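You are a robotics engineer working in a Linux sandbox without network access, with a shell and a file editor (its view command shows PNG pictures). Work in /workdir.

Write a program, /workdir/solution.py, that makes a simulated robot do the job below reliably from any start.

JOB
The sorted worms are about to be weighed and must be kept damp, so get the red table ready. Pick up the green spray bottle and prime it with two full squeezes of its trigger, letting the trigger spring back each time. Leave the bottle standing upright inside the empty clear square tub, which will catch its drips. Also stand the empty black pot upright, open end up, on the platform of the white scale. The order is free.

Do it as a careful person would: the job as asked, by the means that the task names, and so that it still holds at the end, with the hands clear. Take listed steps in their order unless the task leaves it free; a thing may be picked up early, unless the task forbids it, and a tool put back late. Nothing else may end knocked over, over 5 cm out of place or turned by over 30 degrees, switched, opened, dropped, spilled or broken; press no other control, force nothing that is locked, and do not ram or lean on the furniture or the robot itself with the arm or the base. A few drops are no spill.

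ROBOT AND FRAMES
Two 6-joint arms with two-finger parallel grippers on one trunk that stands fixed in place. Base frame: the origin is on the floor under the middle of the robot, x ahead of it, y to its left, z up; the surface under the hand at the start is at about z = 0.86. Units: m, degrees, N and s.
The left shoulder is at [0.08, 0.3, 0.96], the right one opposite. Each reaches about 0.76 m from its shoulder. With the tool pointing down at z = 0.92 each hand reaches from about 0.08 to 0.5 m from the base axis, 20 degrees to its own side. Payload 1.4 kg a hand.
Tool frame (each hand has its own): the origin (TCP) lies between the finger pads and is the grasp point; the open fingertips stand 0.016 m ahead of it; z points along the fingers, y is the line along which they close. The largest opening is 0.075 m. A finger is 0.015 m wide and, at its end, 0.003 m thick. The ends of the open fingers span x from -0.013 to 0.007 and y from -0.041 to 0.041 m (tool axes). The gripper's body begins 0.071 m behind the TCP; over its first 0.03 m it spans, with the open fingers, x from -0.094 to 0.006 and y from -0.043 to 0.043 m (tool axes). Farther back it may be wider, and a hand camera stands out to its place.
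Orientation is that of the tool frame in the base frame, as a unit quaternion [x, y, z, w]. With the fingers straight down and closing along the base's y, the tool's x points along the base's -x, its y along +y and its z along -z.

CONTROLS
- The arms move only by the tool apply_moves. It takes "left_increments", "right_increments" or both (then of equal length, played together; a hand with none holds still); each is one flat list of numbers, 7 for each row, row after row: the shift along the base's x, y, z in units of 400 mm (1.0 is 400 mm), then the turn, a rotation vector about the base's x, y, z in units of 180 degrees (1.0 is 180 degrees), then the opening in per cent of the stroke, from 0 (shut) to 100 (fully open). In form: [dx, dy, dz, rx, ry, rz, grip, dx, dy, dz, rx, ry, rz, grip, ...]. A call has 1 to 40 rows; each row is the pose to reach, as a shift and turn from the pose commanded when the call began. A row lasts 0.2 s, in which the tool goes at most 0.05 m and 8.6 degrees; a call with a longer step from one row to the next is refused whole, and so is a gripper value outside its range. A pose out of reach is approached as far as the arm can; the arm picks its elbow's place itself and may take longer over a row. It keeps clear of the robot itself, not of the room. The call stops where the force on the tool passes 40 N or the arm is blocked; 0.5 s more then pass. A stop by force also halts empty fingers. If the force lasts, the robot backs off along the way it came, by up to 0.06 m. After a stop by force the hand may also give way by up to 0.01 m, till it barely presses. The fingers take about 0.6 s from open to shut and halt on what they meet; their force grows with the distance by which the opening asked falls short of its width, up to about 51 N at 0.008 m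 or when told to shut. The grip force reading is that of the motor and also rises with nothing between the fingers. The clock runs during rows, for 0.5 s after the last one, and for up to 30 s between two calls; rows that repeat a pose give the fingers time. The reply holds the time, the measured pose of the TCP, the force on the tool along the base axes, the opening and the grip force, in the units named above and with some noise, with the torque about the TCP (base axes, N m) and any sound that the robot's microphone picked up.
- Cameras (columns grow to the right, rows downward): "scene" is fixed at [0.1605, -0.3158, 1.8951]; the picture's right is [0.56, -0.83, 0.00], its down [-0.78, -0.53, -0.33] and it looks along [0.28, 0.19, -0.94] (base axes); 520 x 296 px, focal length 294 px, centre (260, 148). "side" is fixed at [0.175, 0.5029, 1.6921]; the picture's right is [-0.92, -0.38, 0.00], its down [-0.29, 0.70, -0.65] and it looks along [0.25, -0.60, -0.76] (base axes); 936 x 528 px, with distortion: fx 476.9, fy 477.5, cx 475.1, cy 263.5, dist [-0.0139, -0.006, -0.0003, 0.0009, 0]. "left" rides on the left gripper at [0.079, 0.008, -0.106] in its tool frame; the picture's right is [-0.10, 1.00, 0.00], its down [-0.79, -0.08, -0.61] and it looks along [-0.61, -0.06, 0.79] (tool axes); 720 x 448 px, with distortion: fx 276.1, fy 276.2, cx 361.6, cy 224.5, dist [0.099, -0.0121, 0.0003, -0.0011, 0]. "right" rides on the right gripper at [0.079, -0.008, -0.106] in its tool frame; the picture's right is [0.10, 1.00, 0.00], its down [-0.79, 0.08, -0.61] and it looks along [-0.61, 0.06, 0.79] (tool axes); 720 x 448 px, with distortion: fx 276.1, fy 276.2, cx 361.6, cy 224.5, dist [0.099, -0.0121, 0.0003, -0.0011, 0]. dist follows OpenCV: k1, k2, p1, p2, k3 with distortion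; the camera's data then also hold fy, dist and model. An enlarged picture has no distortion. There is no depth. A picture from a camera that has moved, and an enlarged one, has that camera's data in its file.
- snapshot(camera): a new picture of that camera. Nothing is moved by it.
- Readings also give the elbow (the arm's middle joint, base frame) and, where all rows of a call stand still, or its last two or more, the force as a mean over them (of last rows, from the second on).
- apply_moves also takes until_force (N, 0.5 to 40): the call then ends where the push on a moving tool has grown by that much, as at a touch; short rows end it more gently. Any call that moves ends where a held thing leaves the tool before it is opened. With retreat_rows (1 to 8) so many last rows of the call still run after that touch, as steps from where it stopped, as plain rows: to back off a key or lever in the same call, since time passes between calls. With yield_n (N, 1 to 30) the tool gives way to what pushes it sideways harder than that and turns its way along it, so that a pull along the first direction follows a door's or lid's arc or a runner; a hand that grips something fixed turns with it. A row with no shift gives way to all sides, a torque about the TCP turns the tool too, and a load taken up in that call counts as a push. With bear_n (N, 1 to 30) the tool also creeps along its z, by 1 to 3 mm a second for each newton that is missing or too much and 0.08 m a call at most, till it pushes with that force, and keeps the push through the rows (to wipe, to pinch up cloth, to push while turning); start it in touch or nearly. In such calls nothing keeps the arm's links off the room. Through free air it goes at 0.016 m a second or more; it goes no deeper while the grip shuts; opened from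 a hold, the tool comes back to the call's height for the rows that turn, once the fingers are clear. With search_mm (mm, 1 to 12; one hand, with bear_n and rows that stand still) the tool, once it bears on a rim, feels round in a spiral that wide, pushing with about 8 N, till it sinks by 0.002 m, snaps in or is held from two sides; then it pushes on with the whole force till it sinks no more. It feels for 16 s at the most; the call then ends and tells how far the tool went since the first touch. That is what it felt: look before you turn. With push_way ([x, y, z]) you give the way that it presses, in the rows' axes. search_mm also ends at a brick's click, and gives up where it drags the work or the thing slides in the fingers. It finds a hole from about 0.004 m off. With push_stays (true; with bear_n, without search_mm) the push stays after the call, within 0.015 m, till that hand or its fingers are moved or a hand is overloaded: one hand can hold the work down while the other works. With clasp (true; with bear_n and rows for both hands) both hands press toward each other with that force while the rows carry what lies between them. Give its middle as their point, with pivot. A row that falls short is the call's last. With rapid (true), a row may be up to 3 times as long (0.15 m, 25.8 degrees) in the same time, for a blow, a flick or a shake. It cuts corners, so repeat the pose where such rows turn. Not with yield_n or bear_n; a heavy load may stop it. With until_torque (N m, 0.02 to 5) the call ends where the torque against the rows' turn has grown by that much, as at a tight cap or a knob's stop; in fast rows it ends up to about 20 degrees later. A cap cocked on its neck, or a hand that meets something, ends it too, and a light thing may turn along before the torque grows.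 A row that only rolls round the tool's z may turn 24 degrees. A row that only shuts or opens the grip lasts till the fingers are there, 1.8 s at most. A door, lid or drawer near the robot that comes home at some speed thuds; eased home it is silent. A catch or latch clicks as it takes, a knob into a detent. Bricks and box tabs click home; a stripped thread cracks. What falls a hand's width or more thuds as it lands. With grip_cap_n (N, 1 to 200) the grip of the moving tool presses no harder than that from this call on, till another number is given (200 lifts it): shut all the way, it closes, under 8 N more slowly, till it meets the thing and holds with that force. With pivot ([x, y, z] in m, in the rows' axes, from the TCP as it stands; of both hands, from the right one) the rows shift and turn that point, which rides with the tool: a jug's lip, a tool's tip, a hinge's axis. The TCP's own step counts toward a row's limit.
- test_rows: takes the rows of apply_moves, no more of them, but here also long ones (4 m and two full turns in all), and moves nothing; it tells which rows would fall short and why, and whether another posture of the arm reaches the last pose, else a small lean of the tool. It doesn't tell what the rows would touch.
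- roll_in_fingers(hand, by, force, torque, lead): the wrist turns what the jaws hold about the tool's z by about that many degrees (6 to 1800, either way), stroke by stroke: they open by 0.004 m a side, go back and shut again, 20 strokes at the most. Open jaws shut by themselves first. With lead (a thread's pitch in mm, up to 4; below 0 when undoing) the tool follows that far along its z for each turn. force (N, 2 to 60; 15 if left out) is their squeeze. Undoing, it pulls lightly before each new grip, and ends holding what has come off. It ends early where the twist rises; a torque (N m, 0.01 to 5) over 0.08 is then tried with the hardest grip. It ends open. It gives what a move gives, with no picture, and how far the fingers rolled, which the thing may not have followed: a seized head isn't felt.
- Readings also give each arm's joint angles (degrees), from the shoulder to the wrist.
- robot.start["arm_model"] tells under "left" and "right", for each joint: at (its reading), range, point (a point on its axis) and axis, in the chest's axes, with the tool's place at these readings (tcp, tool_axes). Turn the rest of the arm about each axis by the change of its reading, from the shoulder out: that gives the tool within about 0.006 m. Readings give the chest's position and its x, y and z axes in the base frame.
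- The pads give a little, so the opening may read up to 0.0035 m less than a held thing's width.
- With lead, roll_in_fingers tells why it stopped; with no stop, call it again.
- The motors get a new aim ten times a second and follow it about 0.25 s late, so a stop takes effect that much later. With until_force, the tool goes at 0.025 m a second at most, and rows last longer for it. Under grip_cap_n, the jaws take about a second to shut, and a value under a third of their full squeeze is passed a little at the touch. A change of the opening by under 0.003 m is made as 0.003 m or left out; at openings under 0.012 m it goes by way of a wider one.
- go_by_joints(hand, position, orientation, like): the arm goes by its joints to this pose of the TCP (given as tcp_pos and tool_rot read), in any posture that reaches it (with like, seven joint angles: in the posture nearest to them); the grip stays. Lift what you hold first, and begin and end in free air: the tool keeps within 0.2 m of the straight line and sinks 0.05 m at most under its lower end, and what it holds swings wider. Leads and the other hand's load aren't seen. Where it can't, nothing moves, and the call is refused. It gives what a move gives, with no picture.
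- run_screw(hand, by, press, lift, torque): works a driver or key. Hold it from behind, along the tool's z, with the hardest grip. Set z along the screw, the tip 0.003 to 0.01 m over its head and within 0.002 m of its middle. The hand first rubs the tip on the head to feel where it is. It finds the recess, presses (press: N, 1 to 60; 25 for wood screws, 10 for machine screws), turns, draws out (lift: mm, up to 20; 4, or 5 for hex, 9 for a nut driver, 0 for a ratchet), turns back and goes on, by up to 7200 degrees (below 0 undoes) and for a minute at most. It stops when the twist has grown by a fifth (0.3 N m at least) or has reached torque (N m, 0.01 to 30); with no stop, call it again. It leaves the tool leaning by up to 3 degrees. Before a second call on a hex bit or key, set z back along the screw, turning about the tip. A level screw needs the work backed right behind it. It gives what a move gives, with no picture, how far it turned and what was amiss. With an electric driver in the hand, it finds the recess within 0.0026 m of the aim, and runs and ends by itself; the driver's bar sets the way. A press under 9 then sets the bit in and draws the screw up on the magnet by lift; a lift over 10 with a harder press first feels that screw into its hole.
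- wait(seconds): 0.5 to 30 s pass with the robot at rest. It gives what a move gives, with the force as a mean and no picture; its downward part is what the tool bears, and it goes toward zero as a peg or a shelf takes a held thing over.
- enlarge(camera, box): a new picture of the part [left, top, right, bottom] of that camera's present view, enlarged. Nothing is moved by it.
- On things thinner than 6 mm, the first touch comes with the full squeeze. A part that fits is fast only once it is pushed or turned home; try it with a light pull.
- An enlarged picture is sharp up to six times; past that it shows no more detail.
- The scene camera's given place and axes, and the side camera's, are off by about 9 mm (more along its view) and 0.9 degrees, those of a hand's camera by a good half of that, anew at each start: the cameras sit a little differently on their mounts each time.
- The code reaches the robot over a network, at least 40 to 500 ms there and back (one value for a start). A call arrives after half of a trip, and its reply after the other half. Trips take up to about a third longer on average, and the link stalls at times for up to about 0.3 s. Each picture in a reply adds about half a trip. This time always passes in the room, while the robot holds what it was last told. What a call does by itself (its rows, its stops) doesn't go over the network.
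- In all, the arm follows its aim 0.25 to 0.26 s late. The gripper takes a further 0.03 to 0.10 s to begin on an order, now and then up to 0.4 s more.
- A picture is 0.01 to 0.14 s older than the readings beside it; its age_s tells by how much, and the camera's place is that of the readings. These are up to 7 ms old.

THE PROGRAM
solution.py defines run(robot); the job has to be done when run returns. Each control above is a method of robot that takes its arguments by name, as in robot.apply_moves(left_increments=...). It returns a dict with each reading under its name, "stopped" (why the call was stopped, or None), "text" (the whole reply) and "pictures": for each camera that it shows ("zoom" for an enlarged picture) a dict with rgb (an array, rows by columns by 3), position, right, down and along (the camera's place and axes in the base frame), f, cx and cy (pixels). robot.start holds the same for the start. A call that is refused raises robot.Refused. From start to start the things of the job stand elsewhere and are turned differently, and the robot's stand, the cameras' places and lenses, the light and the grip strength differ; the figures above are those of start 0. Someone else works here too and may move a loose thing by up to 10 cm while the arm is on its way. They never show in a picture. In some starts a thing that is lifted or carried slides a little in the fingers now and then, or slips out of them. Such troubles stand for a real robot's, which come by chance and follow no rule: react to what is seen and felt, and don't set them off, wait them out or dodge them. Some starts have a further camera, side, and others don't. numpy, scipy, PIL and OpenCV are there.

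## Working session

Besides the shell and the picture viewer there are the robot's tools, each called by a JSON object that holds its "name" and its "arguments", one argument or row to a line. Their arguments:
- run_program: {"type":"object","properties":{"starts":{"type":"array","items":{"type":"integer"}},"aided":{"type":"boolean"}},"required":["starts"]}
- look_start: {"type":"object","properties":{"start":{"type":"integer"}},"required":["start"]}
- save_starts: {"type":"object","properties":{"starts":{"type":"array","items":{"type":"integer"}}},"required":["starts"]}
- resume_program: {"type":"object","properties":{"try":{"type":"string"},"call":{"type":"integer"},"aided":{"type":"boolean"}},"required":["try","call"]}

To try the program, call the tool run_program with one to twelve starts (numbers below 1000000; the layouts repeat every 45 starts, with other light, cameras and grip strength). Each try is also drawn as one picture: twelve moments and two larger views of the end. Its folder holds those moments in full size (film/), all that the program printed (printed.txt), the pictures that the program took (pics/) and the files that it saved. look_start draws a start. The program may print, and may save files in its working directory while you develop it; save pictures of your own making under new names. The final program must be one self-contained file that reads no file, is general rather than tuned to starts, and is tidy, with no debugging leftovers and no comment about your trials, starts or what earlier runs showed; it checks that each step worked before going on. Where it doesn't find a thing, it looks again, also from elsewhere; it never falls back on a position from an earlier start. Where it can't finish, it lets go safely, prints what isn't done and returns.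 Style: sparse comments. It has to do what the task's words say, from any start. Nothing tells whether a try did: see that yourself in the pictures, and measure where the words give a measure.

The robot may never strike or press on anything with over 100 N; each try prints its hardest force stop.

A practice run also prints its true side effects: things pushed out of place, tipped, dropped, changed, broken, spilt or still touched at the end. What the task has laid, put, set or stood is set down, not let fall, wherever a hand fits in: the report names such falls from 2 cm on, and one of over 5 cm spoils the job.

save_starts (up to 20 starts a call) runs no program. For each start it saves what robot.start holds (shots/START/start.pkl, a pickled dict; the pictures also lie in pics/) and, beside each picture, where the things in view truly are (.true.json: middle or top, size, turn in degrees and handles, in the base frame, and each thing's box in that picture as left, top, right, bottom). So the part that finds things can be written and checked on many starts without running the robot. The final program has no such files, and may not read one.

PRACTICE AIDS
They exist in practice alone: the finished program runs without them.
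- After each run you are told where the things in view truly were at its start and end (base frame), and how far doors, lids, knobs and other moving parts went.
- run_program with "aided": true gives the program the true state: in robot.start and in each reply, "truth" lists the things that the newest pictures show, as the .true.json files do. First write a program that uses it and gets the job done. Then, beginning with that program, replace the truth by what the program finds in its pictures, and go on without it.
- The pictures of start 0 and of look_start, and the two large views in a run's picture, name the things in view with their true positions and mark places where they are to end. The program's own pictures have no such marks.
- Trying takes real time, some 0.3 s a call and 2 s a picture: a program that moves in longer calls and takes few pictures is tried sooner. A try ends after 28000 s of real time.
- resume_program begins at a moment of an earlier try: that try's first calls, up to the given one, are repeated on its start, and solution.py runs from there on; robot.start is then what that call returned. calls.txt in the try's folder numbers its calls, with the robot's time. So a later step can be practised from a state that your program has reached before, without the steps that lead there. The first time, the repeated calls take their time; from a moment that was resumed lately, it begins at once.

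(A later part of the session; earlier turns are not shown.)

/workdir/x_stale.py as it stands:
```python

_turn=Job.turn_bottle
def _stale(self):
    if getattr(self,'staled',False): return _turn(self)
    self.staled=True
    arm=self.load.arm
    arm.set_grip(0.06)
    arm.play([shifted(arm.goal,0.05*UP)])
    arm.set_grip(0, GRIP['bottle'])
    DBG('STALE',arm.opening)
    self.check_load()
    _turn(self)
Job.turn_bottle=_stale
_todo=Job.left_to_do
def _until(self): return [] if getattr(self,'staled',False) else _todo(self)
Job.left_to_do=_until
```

View /workdir/runs/074_start232/film.png

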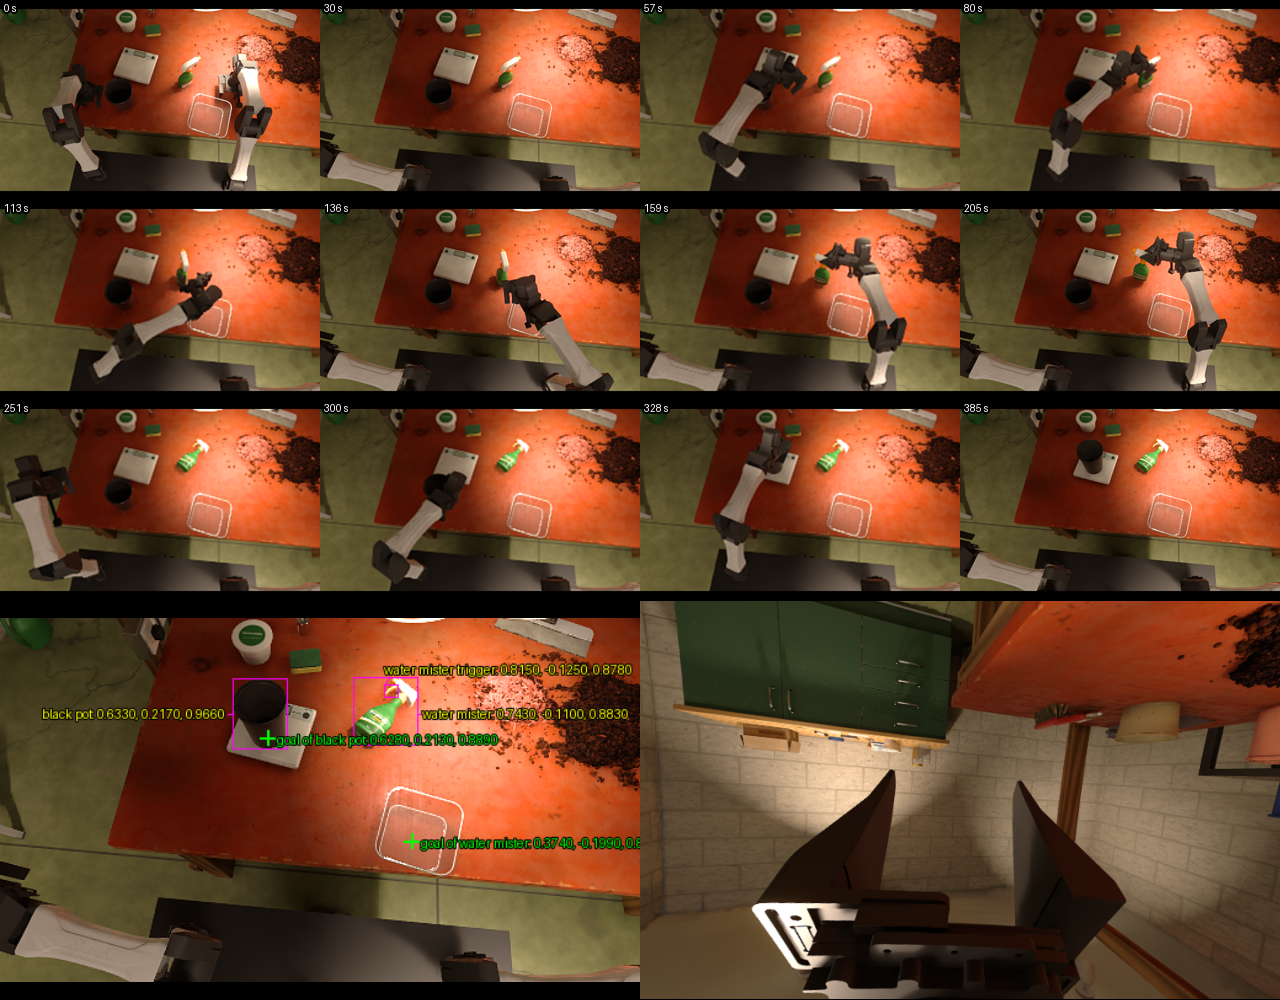

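```bash
cd /workdir; wc -l runs/074_start232/calls.txt; cat runs/074_start232/printed.txt; ls runs/074_start232/pics | tr '\n' ' '
```

```text
217 runs/074_start232/calls.txt
Setback: stopped in row 7 (right hand): the held thing left the tool; the commanded pose is now the measured one
Not found: bottle
Not done: stand the bottle in the tub
000_left.json 000_left.png 000_right.json 000_right.png 000_scene.json 000_scene.png 000_side.json 000_side.png 004_left.json 004_left.png 009_right.json 009_right.png 010_scene.json 010_scene.png 011_zoom.json 011_zoom.png 012_zoom.json 012_zoom.png 013_zoom.json 013_zoom.png 014_zoom.json 014_zoom.png 016_side.json 016_side.png 017_zoom.json 017_zoom.png 018_zoom.json 018_zoom.png 019_zoom.json 019_zoom.png 021_zoom.json 021_zoom.png 024_left.json 024_left.png 025_scene.json 025_scene.png 026_zoom.json 026_zoom.png 027_side.json 027_side.png 028_zoom.json 028_zoom.png 031_left.json 031_left.png 037_left.json 037_left.png 042_left.json 042_left.png 044_left.json 044_left.png 045_scene.json 045_scene.png 046_zoom.json 046_zoom.png 047_side.json 047_side.png 048_zoom.json 048_zoom.png 051_left.json 051_left.png 063_scene.json 063_scene.png 064_zoom.json 064_zoom.png 065_zoom.json 065_zoom.png 066_zoom.json 066_zoom.png 067_zoom.json 067_zoom.png 068_side.json 068_side.png 069_zoom.json 069_zoom.png 070_zoom.json 070_zoom.png 071_zoom.json 071_zoom.png 072_zoom.json 072_zoom.png 075_right.json 075_right.png 076_scene.json 076_scene.png 077_zoom.json 077_zoom.png 078_side.json 078_side.png 079_zoom.json 079_zoom.png 081_right.json 081_right.png 086_right.json 086_right.png 088_right.json 088_right.png 089_scene.json 089_scene.png 090_zoom.json 090_zoom.png 091_side.json 091_side.png 092_zoom.json 092_zoom.png 095_right.json 095_right.png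 097_right.json 097_right.png 103_left.json 103_left.png 106_left.json 106_left.png 109_left.json 109_left.png 115_left.json 115_left.png 122_right.json 122_right.png 123_scene.json 123_scene.png 124_zoom.json 124_zoom.png 125_side.json 125_side.png 126_zoom.json 126_zoom.png 134_scene.json 134_scene.png 135_zoom.json 135_zoom.png 136_zoom.json 136_zoom.png 137_zoom.json 137_zoom.png 138_zoom.json 138_zoom.png 139_zoom.json 139_zoom.png 140_zoom.json 140_zoom.png 141_zoom.json 141_zoom.png 142_zoom.json 142_zoom.png 143_zoom.json 143_zoom.png 144_side.json 144_side.png 145_zoom.json 145_zoom.png 146_zoom.json 146_zoom.png 147_zoom.json 147_zoom.png 149_zoom.json 149_zoom.png 150_zoom.json 150_zoom.png 152_left.json 152_left.png 153_zoom.json 153_zoom.png 155_left.json 155_left.png 158_left.json 158_left.png 159_zoom.json 159_zoom.png 162_right.json 162_right.png 163_zoom.json 163_zoom.png 166_right.json 166_right.png 168_right.json 168_right.png 169_zoom.json 169_zoom.png 173_left.json 173_left.png 174_scene.json 174_scene.png 175_zoom.json 175_zoom.png 176_side.json 176_side.png 177_zoom.json 177_zoom.png 179_left.json 179_left.png 183_left.json 183_left.png 185_left.json 185_left.png 188_left.json 188_left.png 189_scene.json 189_scene.png 190_zoom.json 190_zoom.png 191_side.json 191_side.png 192_zoom.json 192_zoom.png 194_left.json 194_left.png 195_scene.json 195_scene.png 196_zoom.json 196_zoom.png 197_side.json 197_side.png 198_zoom.json 198_zoom.png 202_left.json 202_left.png 211_scene.json 211_scene.png 212_zoom.json 212_zoom.png 213_zoom.json 213_zoom.png 214_zoom.json 214_zoom.png 215_zoom.json 215_zoom.png 216_zoom.json 216_zoom.png 217_zoom.json 217_zoom.png 218_side.json 218_side.png 219_zoom.json 219_zoom.png 220_zoom.json 220_zoom.png 221_zoom.json 221_zoom.png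 222_zoom.json 222_zoom.png 223_zoom.json 223_zoom.png 224_zoom.json 224_zoom.png 226_left.json 226_left.png 227_zoom.json 227_zoom.png 229_zoom.json 229_zoom.png 230_zoom.json 230_zoom.png 232_left.json 232_left.png 234_left.json 234_left.png 237_right.json 237_right.png 238_zoom.json 238_zoom.png 241_right.json 241_right.png 243_right.json 243_right.png 244_zoom.json 244_zoom.png 
```

View /workdir/runs/074_start238/film.png

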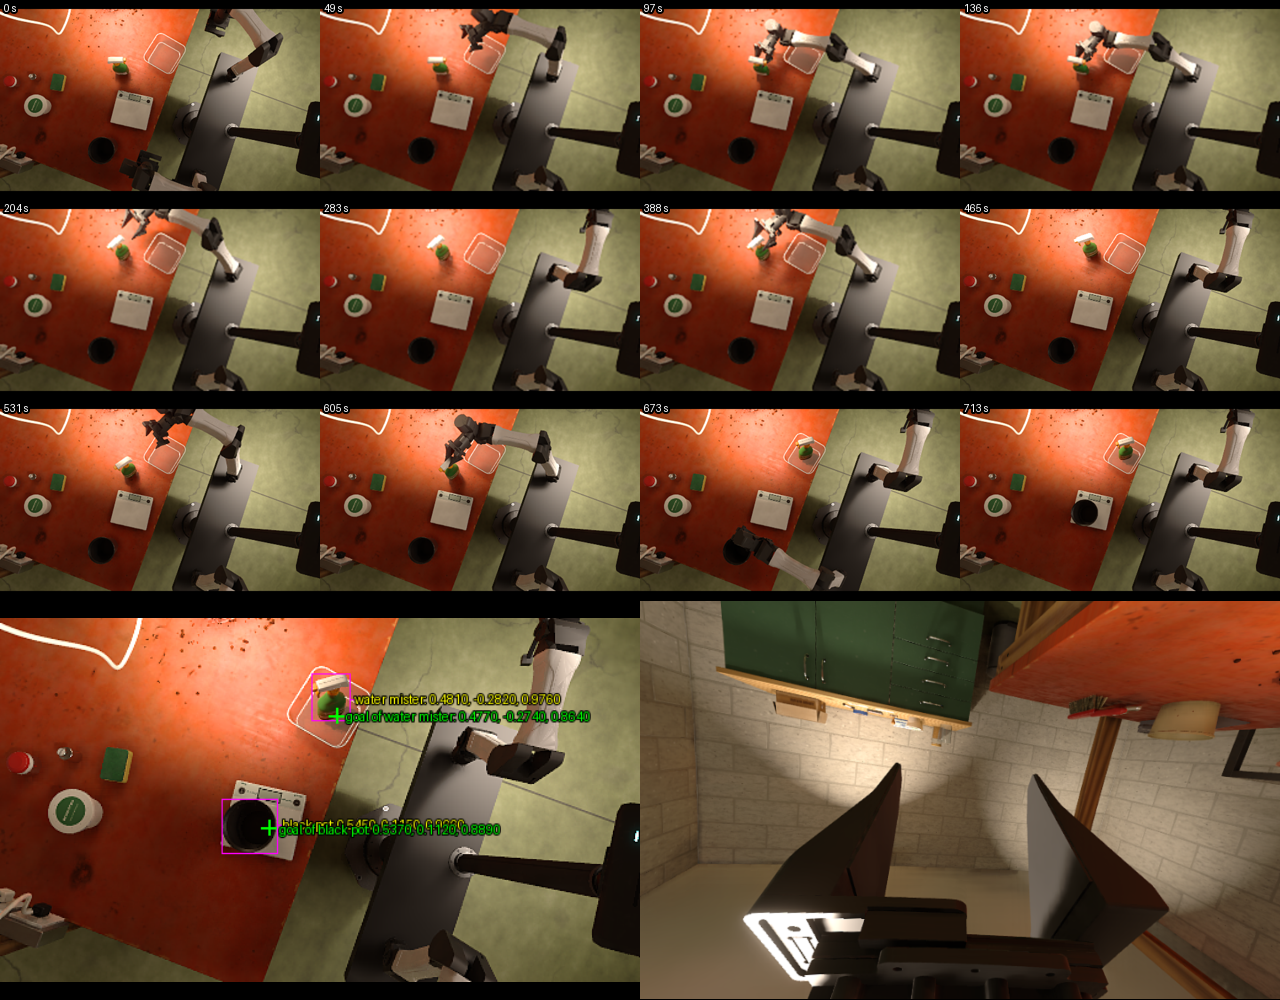

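```bash
cd /workdir
cat mp.py; ls runs/074_start238/pics | grep png | grep -v "zoom\|scene\|side" | tr '\n' ' '; cat src/c_shapes.py | sed -n 1,70p
```

```text
import sys,glob,cv2,numpy as np
run=sys.argv[1]; ids=[int(i) for i in sys.argv[2].split(',')]; cols=int(sys.argv[3]) if len(sys.argv)>3 else 3
ims=[]
for i in ids:
    f=glob.glob(f'runs/{run}/pics/{i:03d}_*.png')[0]; im=cv2.imread(f)
    if 'left' in f or 'right' in f: im=im[::-1,::-1]
    im=cv2.resize((255*(im/255)**.7).astype(np.uint8),(500,312),interpolation=cv2.INTER_AREA); cv2.putText(im,f.split('/')[-1],(4,18),0,.6,(0,255,255),2); ims.append(im)
while len(ims)%cols: ims.append(ims[0]*0)
cv2.imwrite('view/m.jpg',np.vstack([np.hstack(ims[i:i+cols]) for i in range(0,len(ims),cols)]))
000_left.png 000_right.png 004_left.png 008_right.png 023_right.png 030_right.png 057_right.png 080_right.png 089_right.png 091_right.png 099_right.png 122_right.png 128_right.png 154_right.png 175_right.png 185_right.png 188_right.png 205_right.png 211_right.png 217_right.png 239_right.png 249_right.png 269_right.png 274_right.png 290_right.png 296_right.png 301_right.png 306_right.png 309_right.png 315_right.png 335_right.png 341_right.png 346_right.png 349_right.png 351_right.png 353_right.png 359_right.png 377_right.png 383_right.png 389_right.png 391_right.png 397_right.png 399_right.png 402_left.png 405_left.png 413_left.png 419_left.png 423_left.png 429_right.png 435_right.png 440_right.png 460_left.png 466_left.png 475_left.png 477_left.png 479_left.png 485_left.png 492_left.png 
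# ---------------------------------------------------------------- the things

def ring(z, half_x, half_y=None, power=2.0, count=32):
    a = np.linspace(0, 2 * np.pi, count, endpoint=False)
    x, y = (np.sign(w) * np.abs(w) ** (2 / power) for w in (np.cos(a), np.sin(a)))
    return np.column_stack([half_x * x, (half_y or half_x) * y, np.full(count, z)])


def rounded(z, half_x, half_y, radius, centre=(0, 0)):
    a = np.radians([90 * corner + 22.5 * k for corner in range(4) for k in range(5)])
    signs = np.repeat([[1, 1], [-1, 1], [-1, -1], [1, -1]], 5, axis=0)
    flat = signs * [half_x - radius, half_y - radius] + radius * np.column_stack([np.cos(a), np.sin(a)])
    return np.column_stack([flat + centre, np.full(20, z)])


def slab(profile, half):
    """A side profile of (x, z) in mm, given a thickness."""
    return np.array([[x, side * half, z] for x, z in profile for side in (-1, 1)]) / 1000


def stack(*layers):
    return np.vstack(layers)


def closed(loop):
    return np.vstack([loop, loop[:1]])


# The bottle's origin is under its neck, with the nozzle along +x.
BOTTLE = Shape([
    (stack(ring(0.003, 0.0376, 0.0244, 2.9), ring(0.008, 0.040, 0.0244, 2.9), ring(0.077, 0.040, 0.0244, 2.9),
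           ring(0.0877, 0.0376, 0.023, 2.6), ring(0.1337, 0.0146)), GREEN),
    (stack(ring(0.125, 0.0132, count=16), ring(0.1616, 0.0132, count=16)), GREEN),
    (stack(ring(0.1616, 0.0163), ring(0.18, 0.0163)), ORANGE),
    (stack(ring(0.18, 0.011, count=16), ring(0.193, 0.011, count=16)), ORANGE),
    (slab([(44, 203.3), (43, 223.4), (-22.4, 220), (-31.5, 213.4), (-15.7, 191.8), (12.2, 194)], 11.3), WHITE),
    (slab([(-31.5, 213.4), (-39.4, 184.4), (-33.3, 180.8), (-15.7, 191.8)], 11.2), WHITE),
    (slab([(44, 205.8), (57.6, 205.8), (57.6, 220.6), (44, 220.6)], 7.4), ORANGE),
    (slab([(40.2, 201), (31.3, 201), (39.8, 173.3), (46.7, 173.3)], 6.3), ORANGE),
    (slab([(39.8, 173.3), (46.7, 173.3), (43.5, 155), (38.6, 155)], 6.3), ORANGE)])

POT_HEIGHT, POT_RADIUS = 0.1523, 0.0648
POT = Shape([(stack(ring(0.0, 0.0494, count=48), ring(0.1417, 0.0601, count=48)), DARK),
             (stack(ring(0.1417, POT_RADIUS, count=48), ring(POT_HEIGHT, POT_RADIUS, count=48)), DARK)])
POT_LIP = [(closed(ring(z, POT_RADIUS, count=48)), ANY) for z in (0.1417, POT_HEIGHT)]
POT_NEAR, POT_CLOSE = Shape(POT.parts, POT_LIP), Shape([(points, GLOSSY) for points, _ in POT.parts], POT_LIP)
LYING = frame((-0.075, 0, 0.049), spin('y', 83.8))  # the pot on its side, with the open end toward +x
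FALLEN_POT = Shape([(apply(LYING, points), colour) for points, colour in POT.parts])

# The scale's origin is under the middle of its body, with the keys toward -y.
PLATFORM = np.array([0.0, 0.023, 0.029])
SCALE = Shape([(stack(*(rounded(z, 0.1043, 0.096, 0.0066) for z in (0.0075, 0.0195))), WHITE),
               (stack(*(rounded(z, 0.1015, 0.0693, 0.0035, PLATFORM[:2]) for z in (0.0195, PLATFORM[2]))), WHITE)],
              [(closed(ring(0.023, 0.010) + [x, -0.0683, 0]), ANY) for x in (-0.0802, 0.0802)]
              + [(closed(rounded(0.0225, 0.0338, 0.0146, 0.001, (0, -0.0702))), ANY)])

TUB_HEIGHT, TUB_FLOOR = 0.079, 0.004
TUB = Shape(lines=[(closed(rounded(0.0774, 0.0934, 0.0934, 0.031)), WIRE),
                   (closed(rounded(0.0026, 0.076, 0.076, 0.0244)), WIRE)])

# The open left gripper's outline as its camera sees it, in mm of the tool frame; the right one is its mirror image.
FINGER_OUTLINE = (
    [(-44.8, -37.5, -37.1), (-17.5, -37.5, 3.5), (-5.4, -37.5, 16.4), (4.7, -37.5, 16.3), (6.8, -39.1, 14.2),
     (7.1, -43.6, -12.7), (7.7, -60.3, -54.4), (7.7, -60.4, -62.2), (-25.0, -60.0, -62.5)],
    [(-27.0, 61.4, -69.1), (5.3, 61.3, -69.1), (7.5, 59.4, -50.2), (7.5, 44.1, -13.4), (6.8, 39.7, 13.7),
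     (5.9, 37.5, 14.9), (-4.0, 37.5, 15.0), (-15.2, 37.5, 3.0), (-35.0, 37.6, -28.5)],
    [(8.5, 34.9, -64.2), (7.8, 4.9, -64.0)])
```

{"name": "run_program", "arguments": {
  "starts": [240,241,242,243,245,246,247,248,249,250,251,252]
}}

```text
start 240: the program ran to its end; ended at 513 s after 276 calls; force stops 0; side effects: none; picture: runs/075_start240/film.png
truly, at the start (base frame, m): water mister middle [0.696, -0.17, 0.972], turned -67.0 degrees; water mister trigger middle [0.684, -0.142, 1.04], turned to -0.0 degrees (shut 0.0, open 20.0); weigh tub top [0.534, -0.274, 0.864], turned -92.0 degrees; black pot middle [0.484, 0.312, 0.936], turned 21.0 degrees; scale platform top [0.571, 0.023, 0.889], turned 0.0 degrees; clear weighing tub middle [0.534, -0.274, 0.899], turned -92.0 degrees; scale power key middle [0.49, -0.069, 0.882], slid to -0.0 (shut 0.0, open 0.002); scale middle [0.571, 0.0, 0.875], turned 0.0 degrees; tare key middle [0.652, -0.069, 0.882], slid to -0.0 (shut 0.0, open 0.002)
truly, at the end (base frame, m): water mister middle [0.549, -0.297, 0.976], turned -141.0 degrees; water mister trigger middle [0.573, -0.278, 1.044], turned to -0.0 degrees (shut 0.0, open 20.0); weigh tub top [0.535, -0.274, 0.864], turned -92.0 degrees; black pot middle [0.573, 0.016, 0.966], turned -57.0 degrees
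truly, parts that move: water mister trigger turns from 0 (shut) to 20 (open) degrees: -0 at the start, -0 to 20 on the way, -0 at the end; scale power key slides from 0 (shut) to 2 (open) mm: -0 at the start, -0 to -0 on the way, -0 at the end; tare key slides from 0 (shut) to 2 (open) mm: -0 at the start, -0 to -0 on the way, -0 at the end; small lamp turns from -30 (shut) to 30 (open) degrees: 0 at the start, 0 to 0 on the way, 0 at the end
Setback: stopped in row 5 (right hand): the held thing left the tool; the commanded pose is now the measured one
The job is done.

start 241: the program ran to its end; ended at 373 s after 184 calls; force stops 0; side effects: none; picture: runs/075_start241/film.png
truly, at the start (base frame, m): water mister middle [0.733, -0.164, 0.972], turned 90.0 degrees; water mister trigger middle [0.733, -0.195, 1.04], turned to -0.0 degrees (shut 0.0, open 20.0); weigh tub top [0.453, -0.46, 0.864], turned -82.0 degrees; black pot middle [0.466, 0.294, 0.936], turned 150.0 degrees; scale platform top [0.499, -0.039, 0.889], turned -77.0 degrees; clear weighing tub middle [0.453, -0.46, 0.899], turned -82.0 degrees; scale middle [0.476, -0.045, 0.875], turned -77.0 degrees
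truly, at the end (base frame, m): water mister middle [0.457, -0.449, 0.976], turned -168.0 degrees; water mister trigger middle [0.487, -0.443, 1.044], turned to -0.0 degrees (shut 0.0, open 20.0); black pot middle [0.502, -0.04, 0.966], turned 92.0 degrees; scale platform top [0.499, -0.039, 0.889], turned -77.0 degrees; clear weighing tub middle [0.454, -0.46, 0.899], turned -82.0 degrees
truly, parts that move: water mister trigger turns from 0 (shut) to 20 (open) degrees: -0 at the start, -0 to 20 on the way, -0 at the end; tare key slides from 0 (shut) to 2 (open) mm: -0 at the start, -0 to -0 on the way, -0 at the end; scale power key slides from 0 (shut) to 2 (open) mm: -0 at the start, -0 to -0 on the way, -0 at the end; small lamp turns from -30 (shut) to 30 (open) degrees: 0 at the start, 0 to 0 on the way, 0 at the end; small lamp knob turns from 0 (shut) to 90 (open) degrees: 90 at the start, 90 to 90 on the way, 90 at the end
The job is done.

start 242: the program ran to its end; ended at 279 s after 181 calls; force stops 0; side effects: none; picture: runs/075_start242/film.png
truly, at the start (base frame, m): water mister middle [0.738, -0.252, 0.972], turned -55.0 degrees; water mister trigger middle [0.721, -0.227, 1.04], turned to -0.0 degrees (shut 0.0, open 20.0); weigh tub top [0.492, -0.448, 0.864], turned 81.0 degrees; black pot middle [0.386, 0.142, 0.936], turned 88.0 degrees; scale platform top [0.428, -0.129, 0.889], turned 93.0 degrees; scale middle [0.451, -0.127, 0.875], turned 93.0 degrees; clear weighing tub middle [0.492, -0.448, 0.899], turned 81.0 degrees; tare key middle [0.516, -0.043, 0.882], slid to -0.0 (shut 0.0, open 0.002)
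truly, at the end (base frame, m): water mister middle [0.499, -0.442, 0.976], turned -158.0 degrees; water mister trigger middle [0.527, -0.431, 1.044], turned to -0.0 degrees (shut 0.0, open 20.0); black pot middle [0.429, -0.135, 0.966], turned 11.0 degrees; scale platform top [0.428, -0.129, 0.889], turned 93.0 degrees
truly, parts that move: water mister trigger turns from 0 (shut) to 20 (open) degrees: -0 at the start, -0 to 20 on the way, -0 at the end; tare key slides from 0 (shut) to 2 (open) mm: -0 at the start, -0 to -0 on the way, -0 at the end; scale power key slides from 0 (shut) to 2 (open) mm: -0 at the start, -0 to -0 on the way, -0 at the end; small lamp turns from -30 (shut) to 30 (open) degrees: 0 at the start, 0 to 0 on the way, 0 at the end; small lamp knob turns from 0 (shut) to 90 (open) degrees: 90 at the start, 90 to 90 on the way, 90 at the end
The job is done.

start 243: the program ran to its end; ended at 347 s after 191 calls; force stops 0; side effects: none; picture: runs/075_start243/film.png
truly, at the start (base frame, m): water mister middle [0.754, -0.033, 0.972], turned -80.0 degrees; water mister trigger middle [0.749, -0.002, 1.04], turned to -0.0 degrees (shut 0.0, open 20.0); weigh tub top [0.475, -0.341, 0.864], turned 18.0 degrees; black pot middle [0.421, 0.427, 0.936], turned -19.0 degrees; scale platform top [0.685, 0.231, 0.889], turned -50.0 degrees; clear weighing tub middle [0.475, -0.341, 0.899], turned 18.0 degrees; scale power key middle [0.562, 0.234, 0.882], slid to -0.0 (shut 0.0, open 0.002); scale middle [0.666, 0.216, 0.875], turned -50.0 degrees; tare key middle [0.666, 0.11, 0.882], slid to -0.0 (shut 0.0, open 0.002)
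truly, at the end (base frame, m): water mister middle [0.488, -0.338, 0.976], turned -149.0 degrees; water mister trigger middle [0.515, -0.322, 1.044], turned to -0.0 degrees (shut 0.0, open 20.0); weigh tub top [0.476, -0.341, 0.864], turned 18.0 degrees; black pot middle [0.69, 0.23, 0.966], turned -66.0 degrees; scale platform top [0.685, 0.231, 0.889], turned -50.0 degrees
truly, parts that move: water mister trigger turns from 0 (shut) to 20 (open) degrees: -0 at the start, -0 to 20 on the way, -0 at the end; scale power key slides from 0 (shut) to 2 (open) mm: -0 at the start, -0 to -0 on the way, -0 at the end; tare key slides from 0 (shut) to 2 (open) mm: -0 at the start, -0 to -0 on the way, -0 at the end; small lamp turns from -30 (shut) to 30 (open) degrees: 0 at the start, 0 to 0 on the way, 0 at the end; small lamp knob turns from 0 (shut) to 90 (open) degrees: 90 at the start, 90 to 90 on the way, 90 at the end
The job is done.

start 245: the program ran to its end; ended at 234 s after 152 calls; force stops 0; side effects: none; picture: runs/075_start245/film.png
truly, at the start (base frame, m): water mister middle [0.667, -0.117, 0.972], turned -106.0 degrees; water mister trigger middle [0.676, -0.087, 1.04], turned to -0.0 degrees (shut 0.0, open 20.0); weigh tub top [0.489, -0.319, 0.864], turned -32.0 degrees; black pot middle [0.432, 0.336, 0.936], turned -125.0 degrees; scale platform top [0.662, 0.137, 0.889], turned 94.0 degrees; clear weighing tub middle [0.489, -0.319, 0.899], turned -32.0 degrees; scale middle [0.685, 0.139, 0.875], turned 94.0 degrees
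truly, at the end (base frame, m): water mister middle [0.496, -0.328, 0.976], turned -149.0 degrees; water mister trigger middle [0.523, -0.313, 1.044], turned to -0.0 degrees (shut 0.0, open 20.0); weigh tub top [0.49, -0.319, 0.864], turned -32.0 degrees; black pot middle [0.667, 0.136, 0.966], turned -168.0 degrees
truly, parts that move: water mister trigger turns from 0 (shut) to 20 (open) degrees: -0 at the start, -0 to 20 on the way, -0 at the end; scale power key slides from 0 (shut) to 2 (open) mm: -0 at the start, -0 to -0 on the way, -0 at the end; small lamp turns from -30 (shut) to 30 (open) degrees: 0 at the start, 0 to 0 on the way, 0 at the end; tare key slides from 0 (shut) to 2 (open) mm: -0 at the start, -0 to -0 on the way, -0 at the end; small lamp knob turns from 0 (shut) to 90 (open) degrees: 90 at the start, 90 to 90 on the way, 90 at the end
The job is done.

start 246: the program ran to its end; ended at 254 s after 156 calls; force stops 0; side effects: none; picture: runs/075_start246/film.png
truly, at the start (base frame, m): water mister middle [0.707, -0.218, 0.972], turned 166.0 degrees; water mister trigger middle [0.737, -0.226, 1.04], turned to -0.0 degrees (shut 0.0, open 20.0); weigh tub top [0.417, -0.291, 0.864], turned 114.0 degrees; black pot middle [0.487, 0.231, 0.936], turned -143.0 degrees; scale platform top [0.677, -0.027, 0.889], turned -11.0 degrees; clear weighing tub middle [0.417, -0.291, 0.899], turned 114.0 degrees
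truly, at the end (base frame, m): water mister middle [0.428, -0.296, 0.976], turned -152.0 degrees; water mister trigger middle [0.455, -0.281, 1.044], turned to -0.0 degrees (shut 0.0, open 20.0); weigh tub top [0.417, -0.291, 0.864], turned 114.0 degrees; black pot middle [0.665, -0.016, 0.966], turned 125.0 degrees; scale platform top [0.677, -0.027, 0.889], turned -11.0 degrees
truly, parts that move: water mister trigger turns from 0 (shut) to 20 (open) degrees: -0 at the start, -0 to 20 on the way, -0 at the end; scale power key slides from 0 (shut) to 2 (open) mm: -0 at the start, -0 to -0 on the way, -0 at the end; tare key slides from 0 (shut) to 2 (open) mm: -0 at the start, -0 to -0 on the way, -0 at the end; small lamp turns from -30 (shut) to 30 (open) degrees: 0 at the start, 0 to 0 on the way, 0 at the end
The job is done.

start 247: the program ran to its end; ended at 210 s after 147 calls; force stops 0; side effects: none; picture: runs/075_start247/film.png
truly, at the start (base frame, m): water mister middle [0.693, -0.067, 0.972], turned 177.0 degrees; water mister trigger middle [0.724, -0.069, 1.04], turned to -0.0 degrees (shut 0.0, open 20.0); weigh tub top [0.492, -0.166, 0.864], turned 87.0 degrees; black pot middle [0.385, 0.201, 0.936], turned -113.0 degrees; scale platform top [0.628, 0.187, 0.889], turned 49.0 degrees; scale middle [0.646, 0.171, 0.875], turned 49.0 degrees; clear weighing tub middle [0.492, -0.166, 0.899], turned 87.0 degrees; tare key middle [0.751, 0.188, 0.882], slid to -0.0 (shut 0.0, open 0.002); scale power key middle [0.644, 0.065, 0.882], slid to -0.0 (shut 0.0, open 0.002); bait cup middle [0.93, 0.3, 0.897], turned -90.0 degrees; sponge middle [0.9, 0.14, 0.876]; bait cup lid middle [0.93, 0.3, 0.933], turned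 -90.0 degrees; small lamp plug middle [0.85, 0.546, 1.017], turned 0.0 degrees
truly, at the end (base frame, m): water mister middle [0.502, -0.156, 0.976], turned -128.0 degrees; water mister trigger middle [0.521, -0.132, 1.044], turned to -0.0 degrees (shut 0.0, open 20.0); weigh tub top [0.493, -0.166, 0.864], turned 87.0 degrees; black pot middle [0.621, 0.21, 0.966], turned -170.0 degrees; scale platform top [0.628, 0.187, 0.889], turned 49.0 degrees
truly, parts that move: water mister trigger turns from 0 (shut) to 20 (open) degrees: -0 at the start, -0 to 20 on the way, -0 at the end; tare key slides from 0 (shut) to 2 (open) mm: -0 at the start, -0 to -0 on the way, -0 at the end; scale power key slides from 0 (shut) to 2 (open) mm: -0 at the start, -0 to -0 on the way, -0 at the end; small lamp turns from -30 (shut) to 30 (open) degrees: 0 at the start, 0 to 0 on the way, 0 at the end
The job is done.

start 248: the program ran to its end; ended at 331 s after 215 calls; force stops 0; side effects: none; picture: runs/075_start248/film.png
truly, at the start (base frame, m): water mister middle [0.701, -0.066, 0.972], turned 26.0 degrees; water mister trigger middle [0.674, -0.079, 1.04], turned to -0.0 degrees (shut 0.0, open 20.0); weigh tub top [0.491, -0.31, 0.864], turned 57.0 degrees; black pot middle [0.563, 0.388, 0.936], turned 52.0 degrees; scale platform top [0.697, 0.138, 0.889], turned 103.0 degrees; clear weighing tub middle [0.491, -0.31, 0.899], turned 57.0 degrees
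truly, at the end (base frame, m): water mister middle [0.512, -0.311, 0.976], turned -150.0 degrees; water mister trigger middle [0.539, -0.296, 1.044], turned to -0.0 degrees (shut 0.0, open 20.0); weigh tub top [0.492, -0.31, 0.864], turned 57.0 degrees; black pot middle [0.69, 0.134, 0.966], turned 31.0 degrees; scale platform top [0.697, 0.138, 0.889], turned 102.0 degrees
truly, parts that move: water mister trigger turns from 0 (shut) to 20 (open) degrees: -0 at the start, -0 to 20 on the way, -0 at the end; scale power key slides from 0 (shut) to 2 (open) mm: -0 at the start, -0 to -0 on the way, -0 at the end; small lamp turns from -30 (shut) to 30 (open) degrees: 0 at the start, 0 to 0 on the way, 0 at the end; tare key slides from 0 (shut) to 2 (open) mm: -0 at the start, -0 to -0 on the way, -0 at the end; small lamp knob turns from 0 (shut) to 90 (open) degrees: 90 at the start, 90 to 90 on the way, 90 at the end
The job is done.

start 249: the program ran to its end; ended at 277 s after 186 calls; force stops 0; side effects: none; picture: runs/075_start249/film.png
truly, at the start (base frame, m): water mister middle [0.716, -0.118, 0.972], turned -83.0 degrees; water mister trigger middle [0.712, -0.087, 1.04], turned to -0.0 degrees (shut 0.0, open 20.0); weigh tub top [0.554, -0.337, 0.864], turned 157.0 degrees; black pot middle [0.571, 0.321, 0.936], turned 171.0 degrees; scale platform top [0.628, 0.069, 0.889], turned -93.0 degrees; scale power key middle [0.54, 0.155, 0.882], slid to -0.0 (shut 0.0, open 0.002); clear weighing tub middle [0.554, -0.337, 0.899], turned 157.0 degrees; scale middle [0.605, 0.071, 0.875], turned -93.0 degrees; tare key middle [0.532, -0.007, 0.882], slid to -0.0 (shut 0.0, open 0.002)
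truly, at the end (base frame, m): water mister middle [0.571, -0.333, 0.976], turned -138.0 degrees; water mister trigger middle [0.594, -0.312, 1.044], turned to -0.0 degrees (shut 0.0, open 20.0); weigh tub top [0.554, -0.337, 0.864], turned 157.0 degrees; black pot middle [0.63, 0.069, 0.966], turned 126.0 degrees
truly, parts that move: water mister trigger turns from 0 (shut) to 20 (open) degrees: -0 at the start, -0 to 20 on the way, -0 at the end; scale power key slides from 0 (shut) to 2 (open) mm: -0 at the start, -0 to -0 on the way, -0 at the end; tare key slides from 0 (shut) to 2 (open) mm: -0 at the start, -0 to -0 on the way, -0 at the end; small lamp turns from -30 (shut) to 30 (open) degrees: 0 at the start, 0 to 0 on the way, 0 at the end
The job is done.

start 250: the program ran to its end; ended at 211 s after 137 calls; force stops 0; side effects: none; picture: runs/075_start250/film.png
truly, at the start (base frame, m): water mister middle [0.684, -0.154, 0.972], turned -162.0 degrees; water mister trigger middle [0.713, -0.145, 1.04], turned to -0.0 degrees (shut 0.0, open 20.0); weigh tub top [0.498, -0.21, 0.864], turned 95.0 degrees; black pot middle [0.51, 0.307, 0.936], turned 91.0 degrees; scale platform top [0.663, 0.053, 0.889], turned 1.0 degrees; clear weighing tub middle [0.498, -0.21, 0.899], turned 95.0 degrees; scale power key middle [0.584, -0.041, 0.882], slid to -0.0 (shut 0.0, open 0.002); scale middle [0.663, 0.03, 0.875], turned 1.0 degrees
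truly, at the end (base frame, m): water mister middle [0.51, -0.217, 0.976], turned -120.0 degrees; water mister trigger middle [0.525, -0.19, 1.044], turned to -0.0 degrees (shut 0.0, open 20.0); weigh tub top [0.498, -0.21, 0.864], turned 95.0 degrees; black pot middle [0.663, 0.049, 0.966], turned 114.0 degrees
truly, parts that move: water mister trigger turns from 0 (shut) to 20 (open) degrees: -0 at the start, -0 to 20 on the way, -0 at the end; scale power key slides from 0 (shut) to 2 (open) mm: -0 at the start, -0 to -0 on the way, -0 at the end; tare key slides from 0 (shut) to 2 (open) mm: -0 at the start, -0 to -0 on the way, -0 at the end; small lamp turns from -30 (shut) to 30 (open) degrees: 0 at the start, 0 to 0 on the way, 0 at the end
The job is done.

start 251: the program ran to its end; ended at 311 s after 189 calls; force stops 0; side effects: none; picture: runs/075_start251/film.png
truly, at the start (base frame, m): water mister middle [0.702, -0.102, 0.972], turned 72.0 degrees; water mister trigger middle [0.693, -0.131, 1.04], turned to -0.0 degrees (shut 0.0, open 20.0); weigh tub top [0.475, -0.166, 0.864], turned -103.0 degrees; black pot middle [0.481, 0.362, 0.936], turned -99.0 degrees; scale platform top [0.663, 0.07, 0.889], turned -90.0 degrees; clear weighing tub middle [0.475, -0.166, 0.899], turned -103.0 degrees; scale power key middle [0.57, 0.151, 0.882], slid to -0.0 (shut 0.0, open 0.002); tare key middle [0.57, -0.011, 0.882], slid to -0.0 (shut 0.0, open 0.002); scale middle [0.639, 0.07, 0.875], turned -90.0 degrees
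truly, at the end (base frame, m): water mister middle [0.478, -0.164, 0.976], turned -128.0 degrees; water mister trigger middle [0.497, -0.14, 1.044], turned to -0.0 degrees (shut 0.0, open 20.0); weigh tub top [0.475, -0.166, 0.864], turned -103.0 degrees; black pot middle [0.665, 0.066, 0.966], turned -142.0 degrees; scale platform top [0.663, 0.07, 0.889], turned -90.0 degrees
truly, parts that move: water mister trigger turns from 0 (shut) to 20 (open) degrees: -0 at the start, -0 to 20 on the way, -0 at the end; scale power key slides from 0 (shut) to 2 (open) mm: -0 at the start, -0 to -0 on the way, -0 at the end; tare key slides from 0 (shut) to 2 (open) mm: -0 at the start, -0 to -0 on the way, -0 at the end; small lamp turns from -30 (shut) to 30 (open) degrees: 0 at the start, 0 to 0 on the way, 0 at the end
The job is done.

start 252: the program ran to its end; ended at 292 s after 185 calls; force stops 0; side effects: none; picture: runs/075_start252/film.png
truly, at the start (base frame, m): water mister middle [0.713, -0.106, 0.972], turned 124.0 degrees; water mister trigger middle [0.73, -0.131, 1.04], turned to -0.0 degrees (shut 0.0, open 20.0); weigh tub top [0.459, -0.298, 0.864], turned 70.0 degrees; black pot middle [0.486, 0.284, 0.936], turned 98.0 degrees; scale platform top [0.453, 0.05, 0.889], turned 41.0 degrees; clear weighing tub middle [0.459, -0.298, 0.899], turned 70.0 degrees; scale power key middle [0.452, -0.073, 0.882], slid to -0.0 (shut 0.0, open 0.002); scale middle [0.469, 0.032, 0.875], turned 41.0 degrees; tare key middle [0.575, 0.034, 0.882], slid to -0.0 (shut 0.0, open 0.002)
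truly, at the end (base frame, m): water mister middle [0.473, -0.306, 0.976], turned -140.0 degrees; water mister trigger middle [0.496, -0.286, 1.044], turned to -0.0 degrees (shut 0.0, open 20.0); weigh tub top [0.459, -0.298, 0.864], turned 70.0 degrees; black pot middle [0.457, 0.044, 0.966], turned 67.0 degrees
truly, parts that move: water mister trigger turns from 0 (shut) to 20 (open) degrees: -0 at the start, -0 to 20 on the way, -0 at the end; scale power key slides from 0 (shut) to 2 (open) mm: -0 at the start, -0 to -0 on the way, -0 at the end; tare key slides from 0 (shut) to 2 (open) mm: -0 at the start, -0 to -0 on the way, -0 at the end; small lamp turns from -30 (shut) to 30 (open) degrees: 0 at the start, 0 to 0 on the way, 0 at the end; small lamp knob turns from 0 (shut) to 90 (open) degrees: 90 at the start, 90 to 90 on the way, 90 at the end
The job is done.
```

View /workdir/runs/075_start247/film.png

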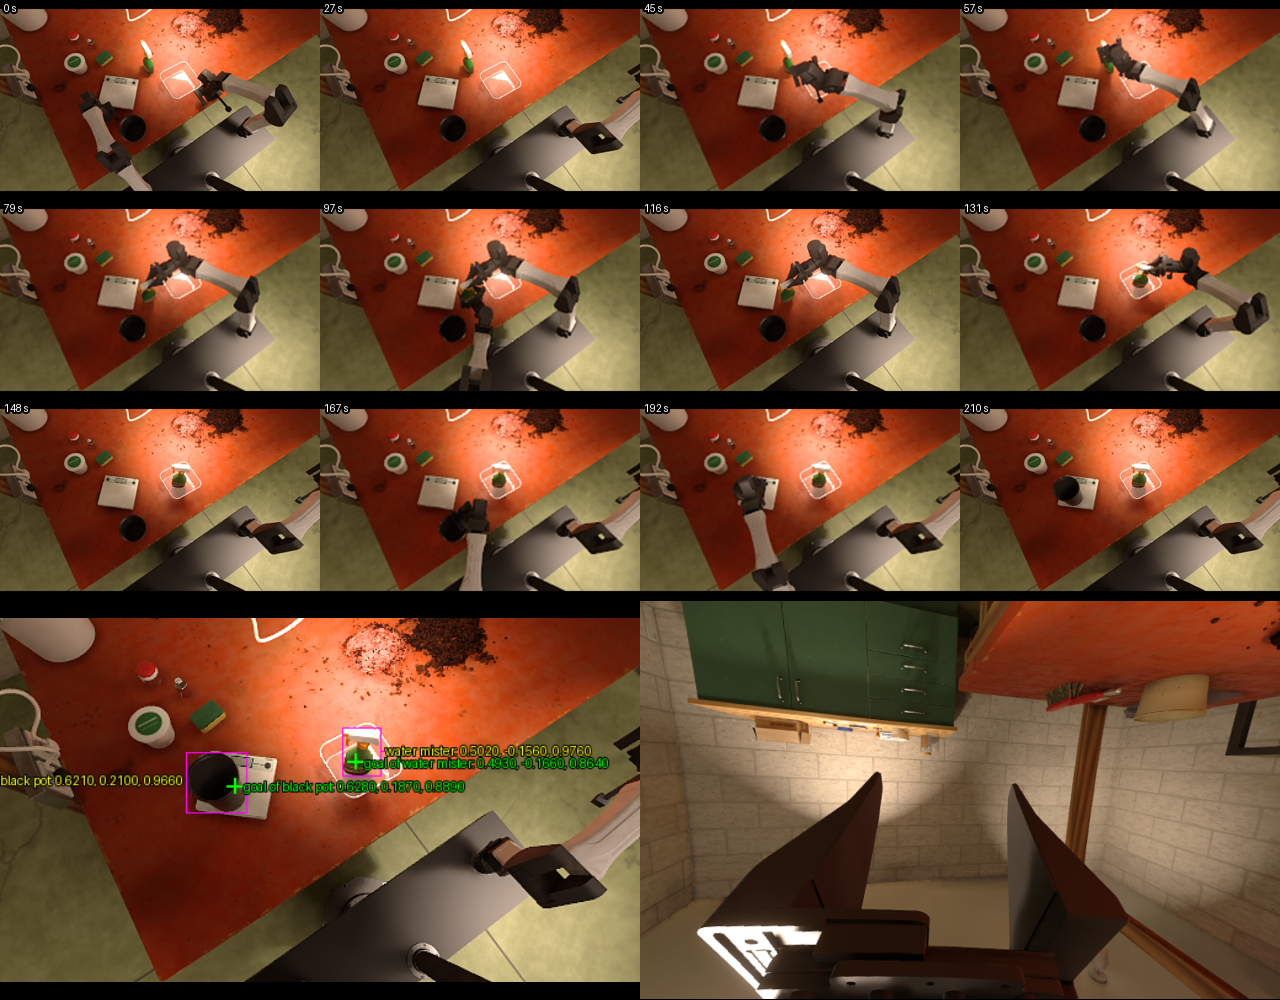

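```bash
cd /workdir
ls runs/075_start247/pics | grep png | tail -32 | tr '\n' ' '; cmp solution.py final_074.py && echo same
```

```text
116_zoom.png 119_left.png 120_scene.png 121_zoom.png 122_side.png 123_zoom.png 125_left.png 131_left.png 133_left.png 135_left.png 136_scene.png 137_zoom.png 138_side.png 139_zoom.png 141_left.png 142_scene.png 143_zoom.png 144_zoom.png 145_zoom.png 146_side.png 147_zoom.png 151_left.png 161_scene.png 162_zoom.png 163_zoom.png 164_zoom.png 165_zoom.png 166_side.png 167_zoom.png 168_zoom.png 169_zoom.png 170_zoom.png same
```

```bash
cd /workdir && python3 mp.py 075_start247 135,137,139,141,143,145,147,151,168 3
```

```text
(no output)
```

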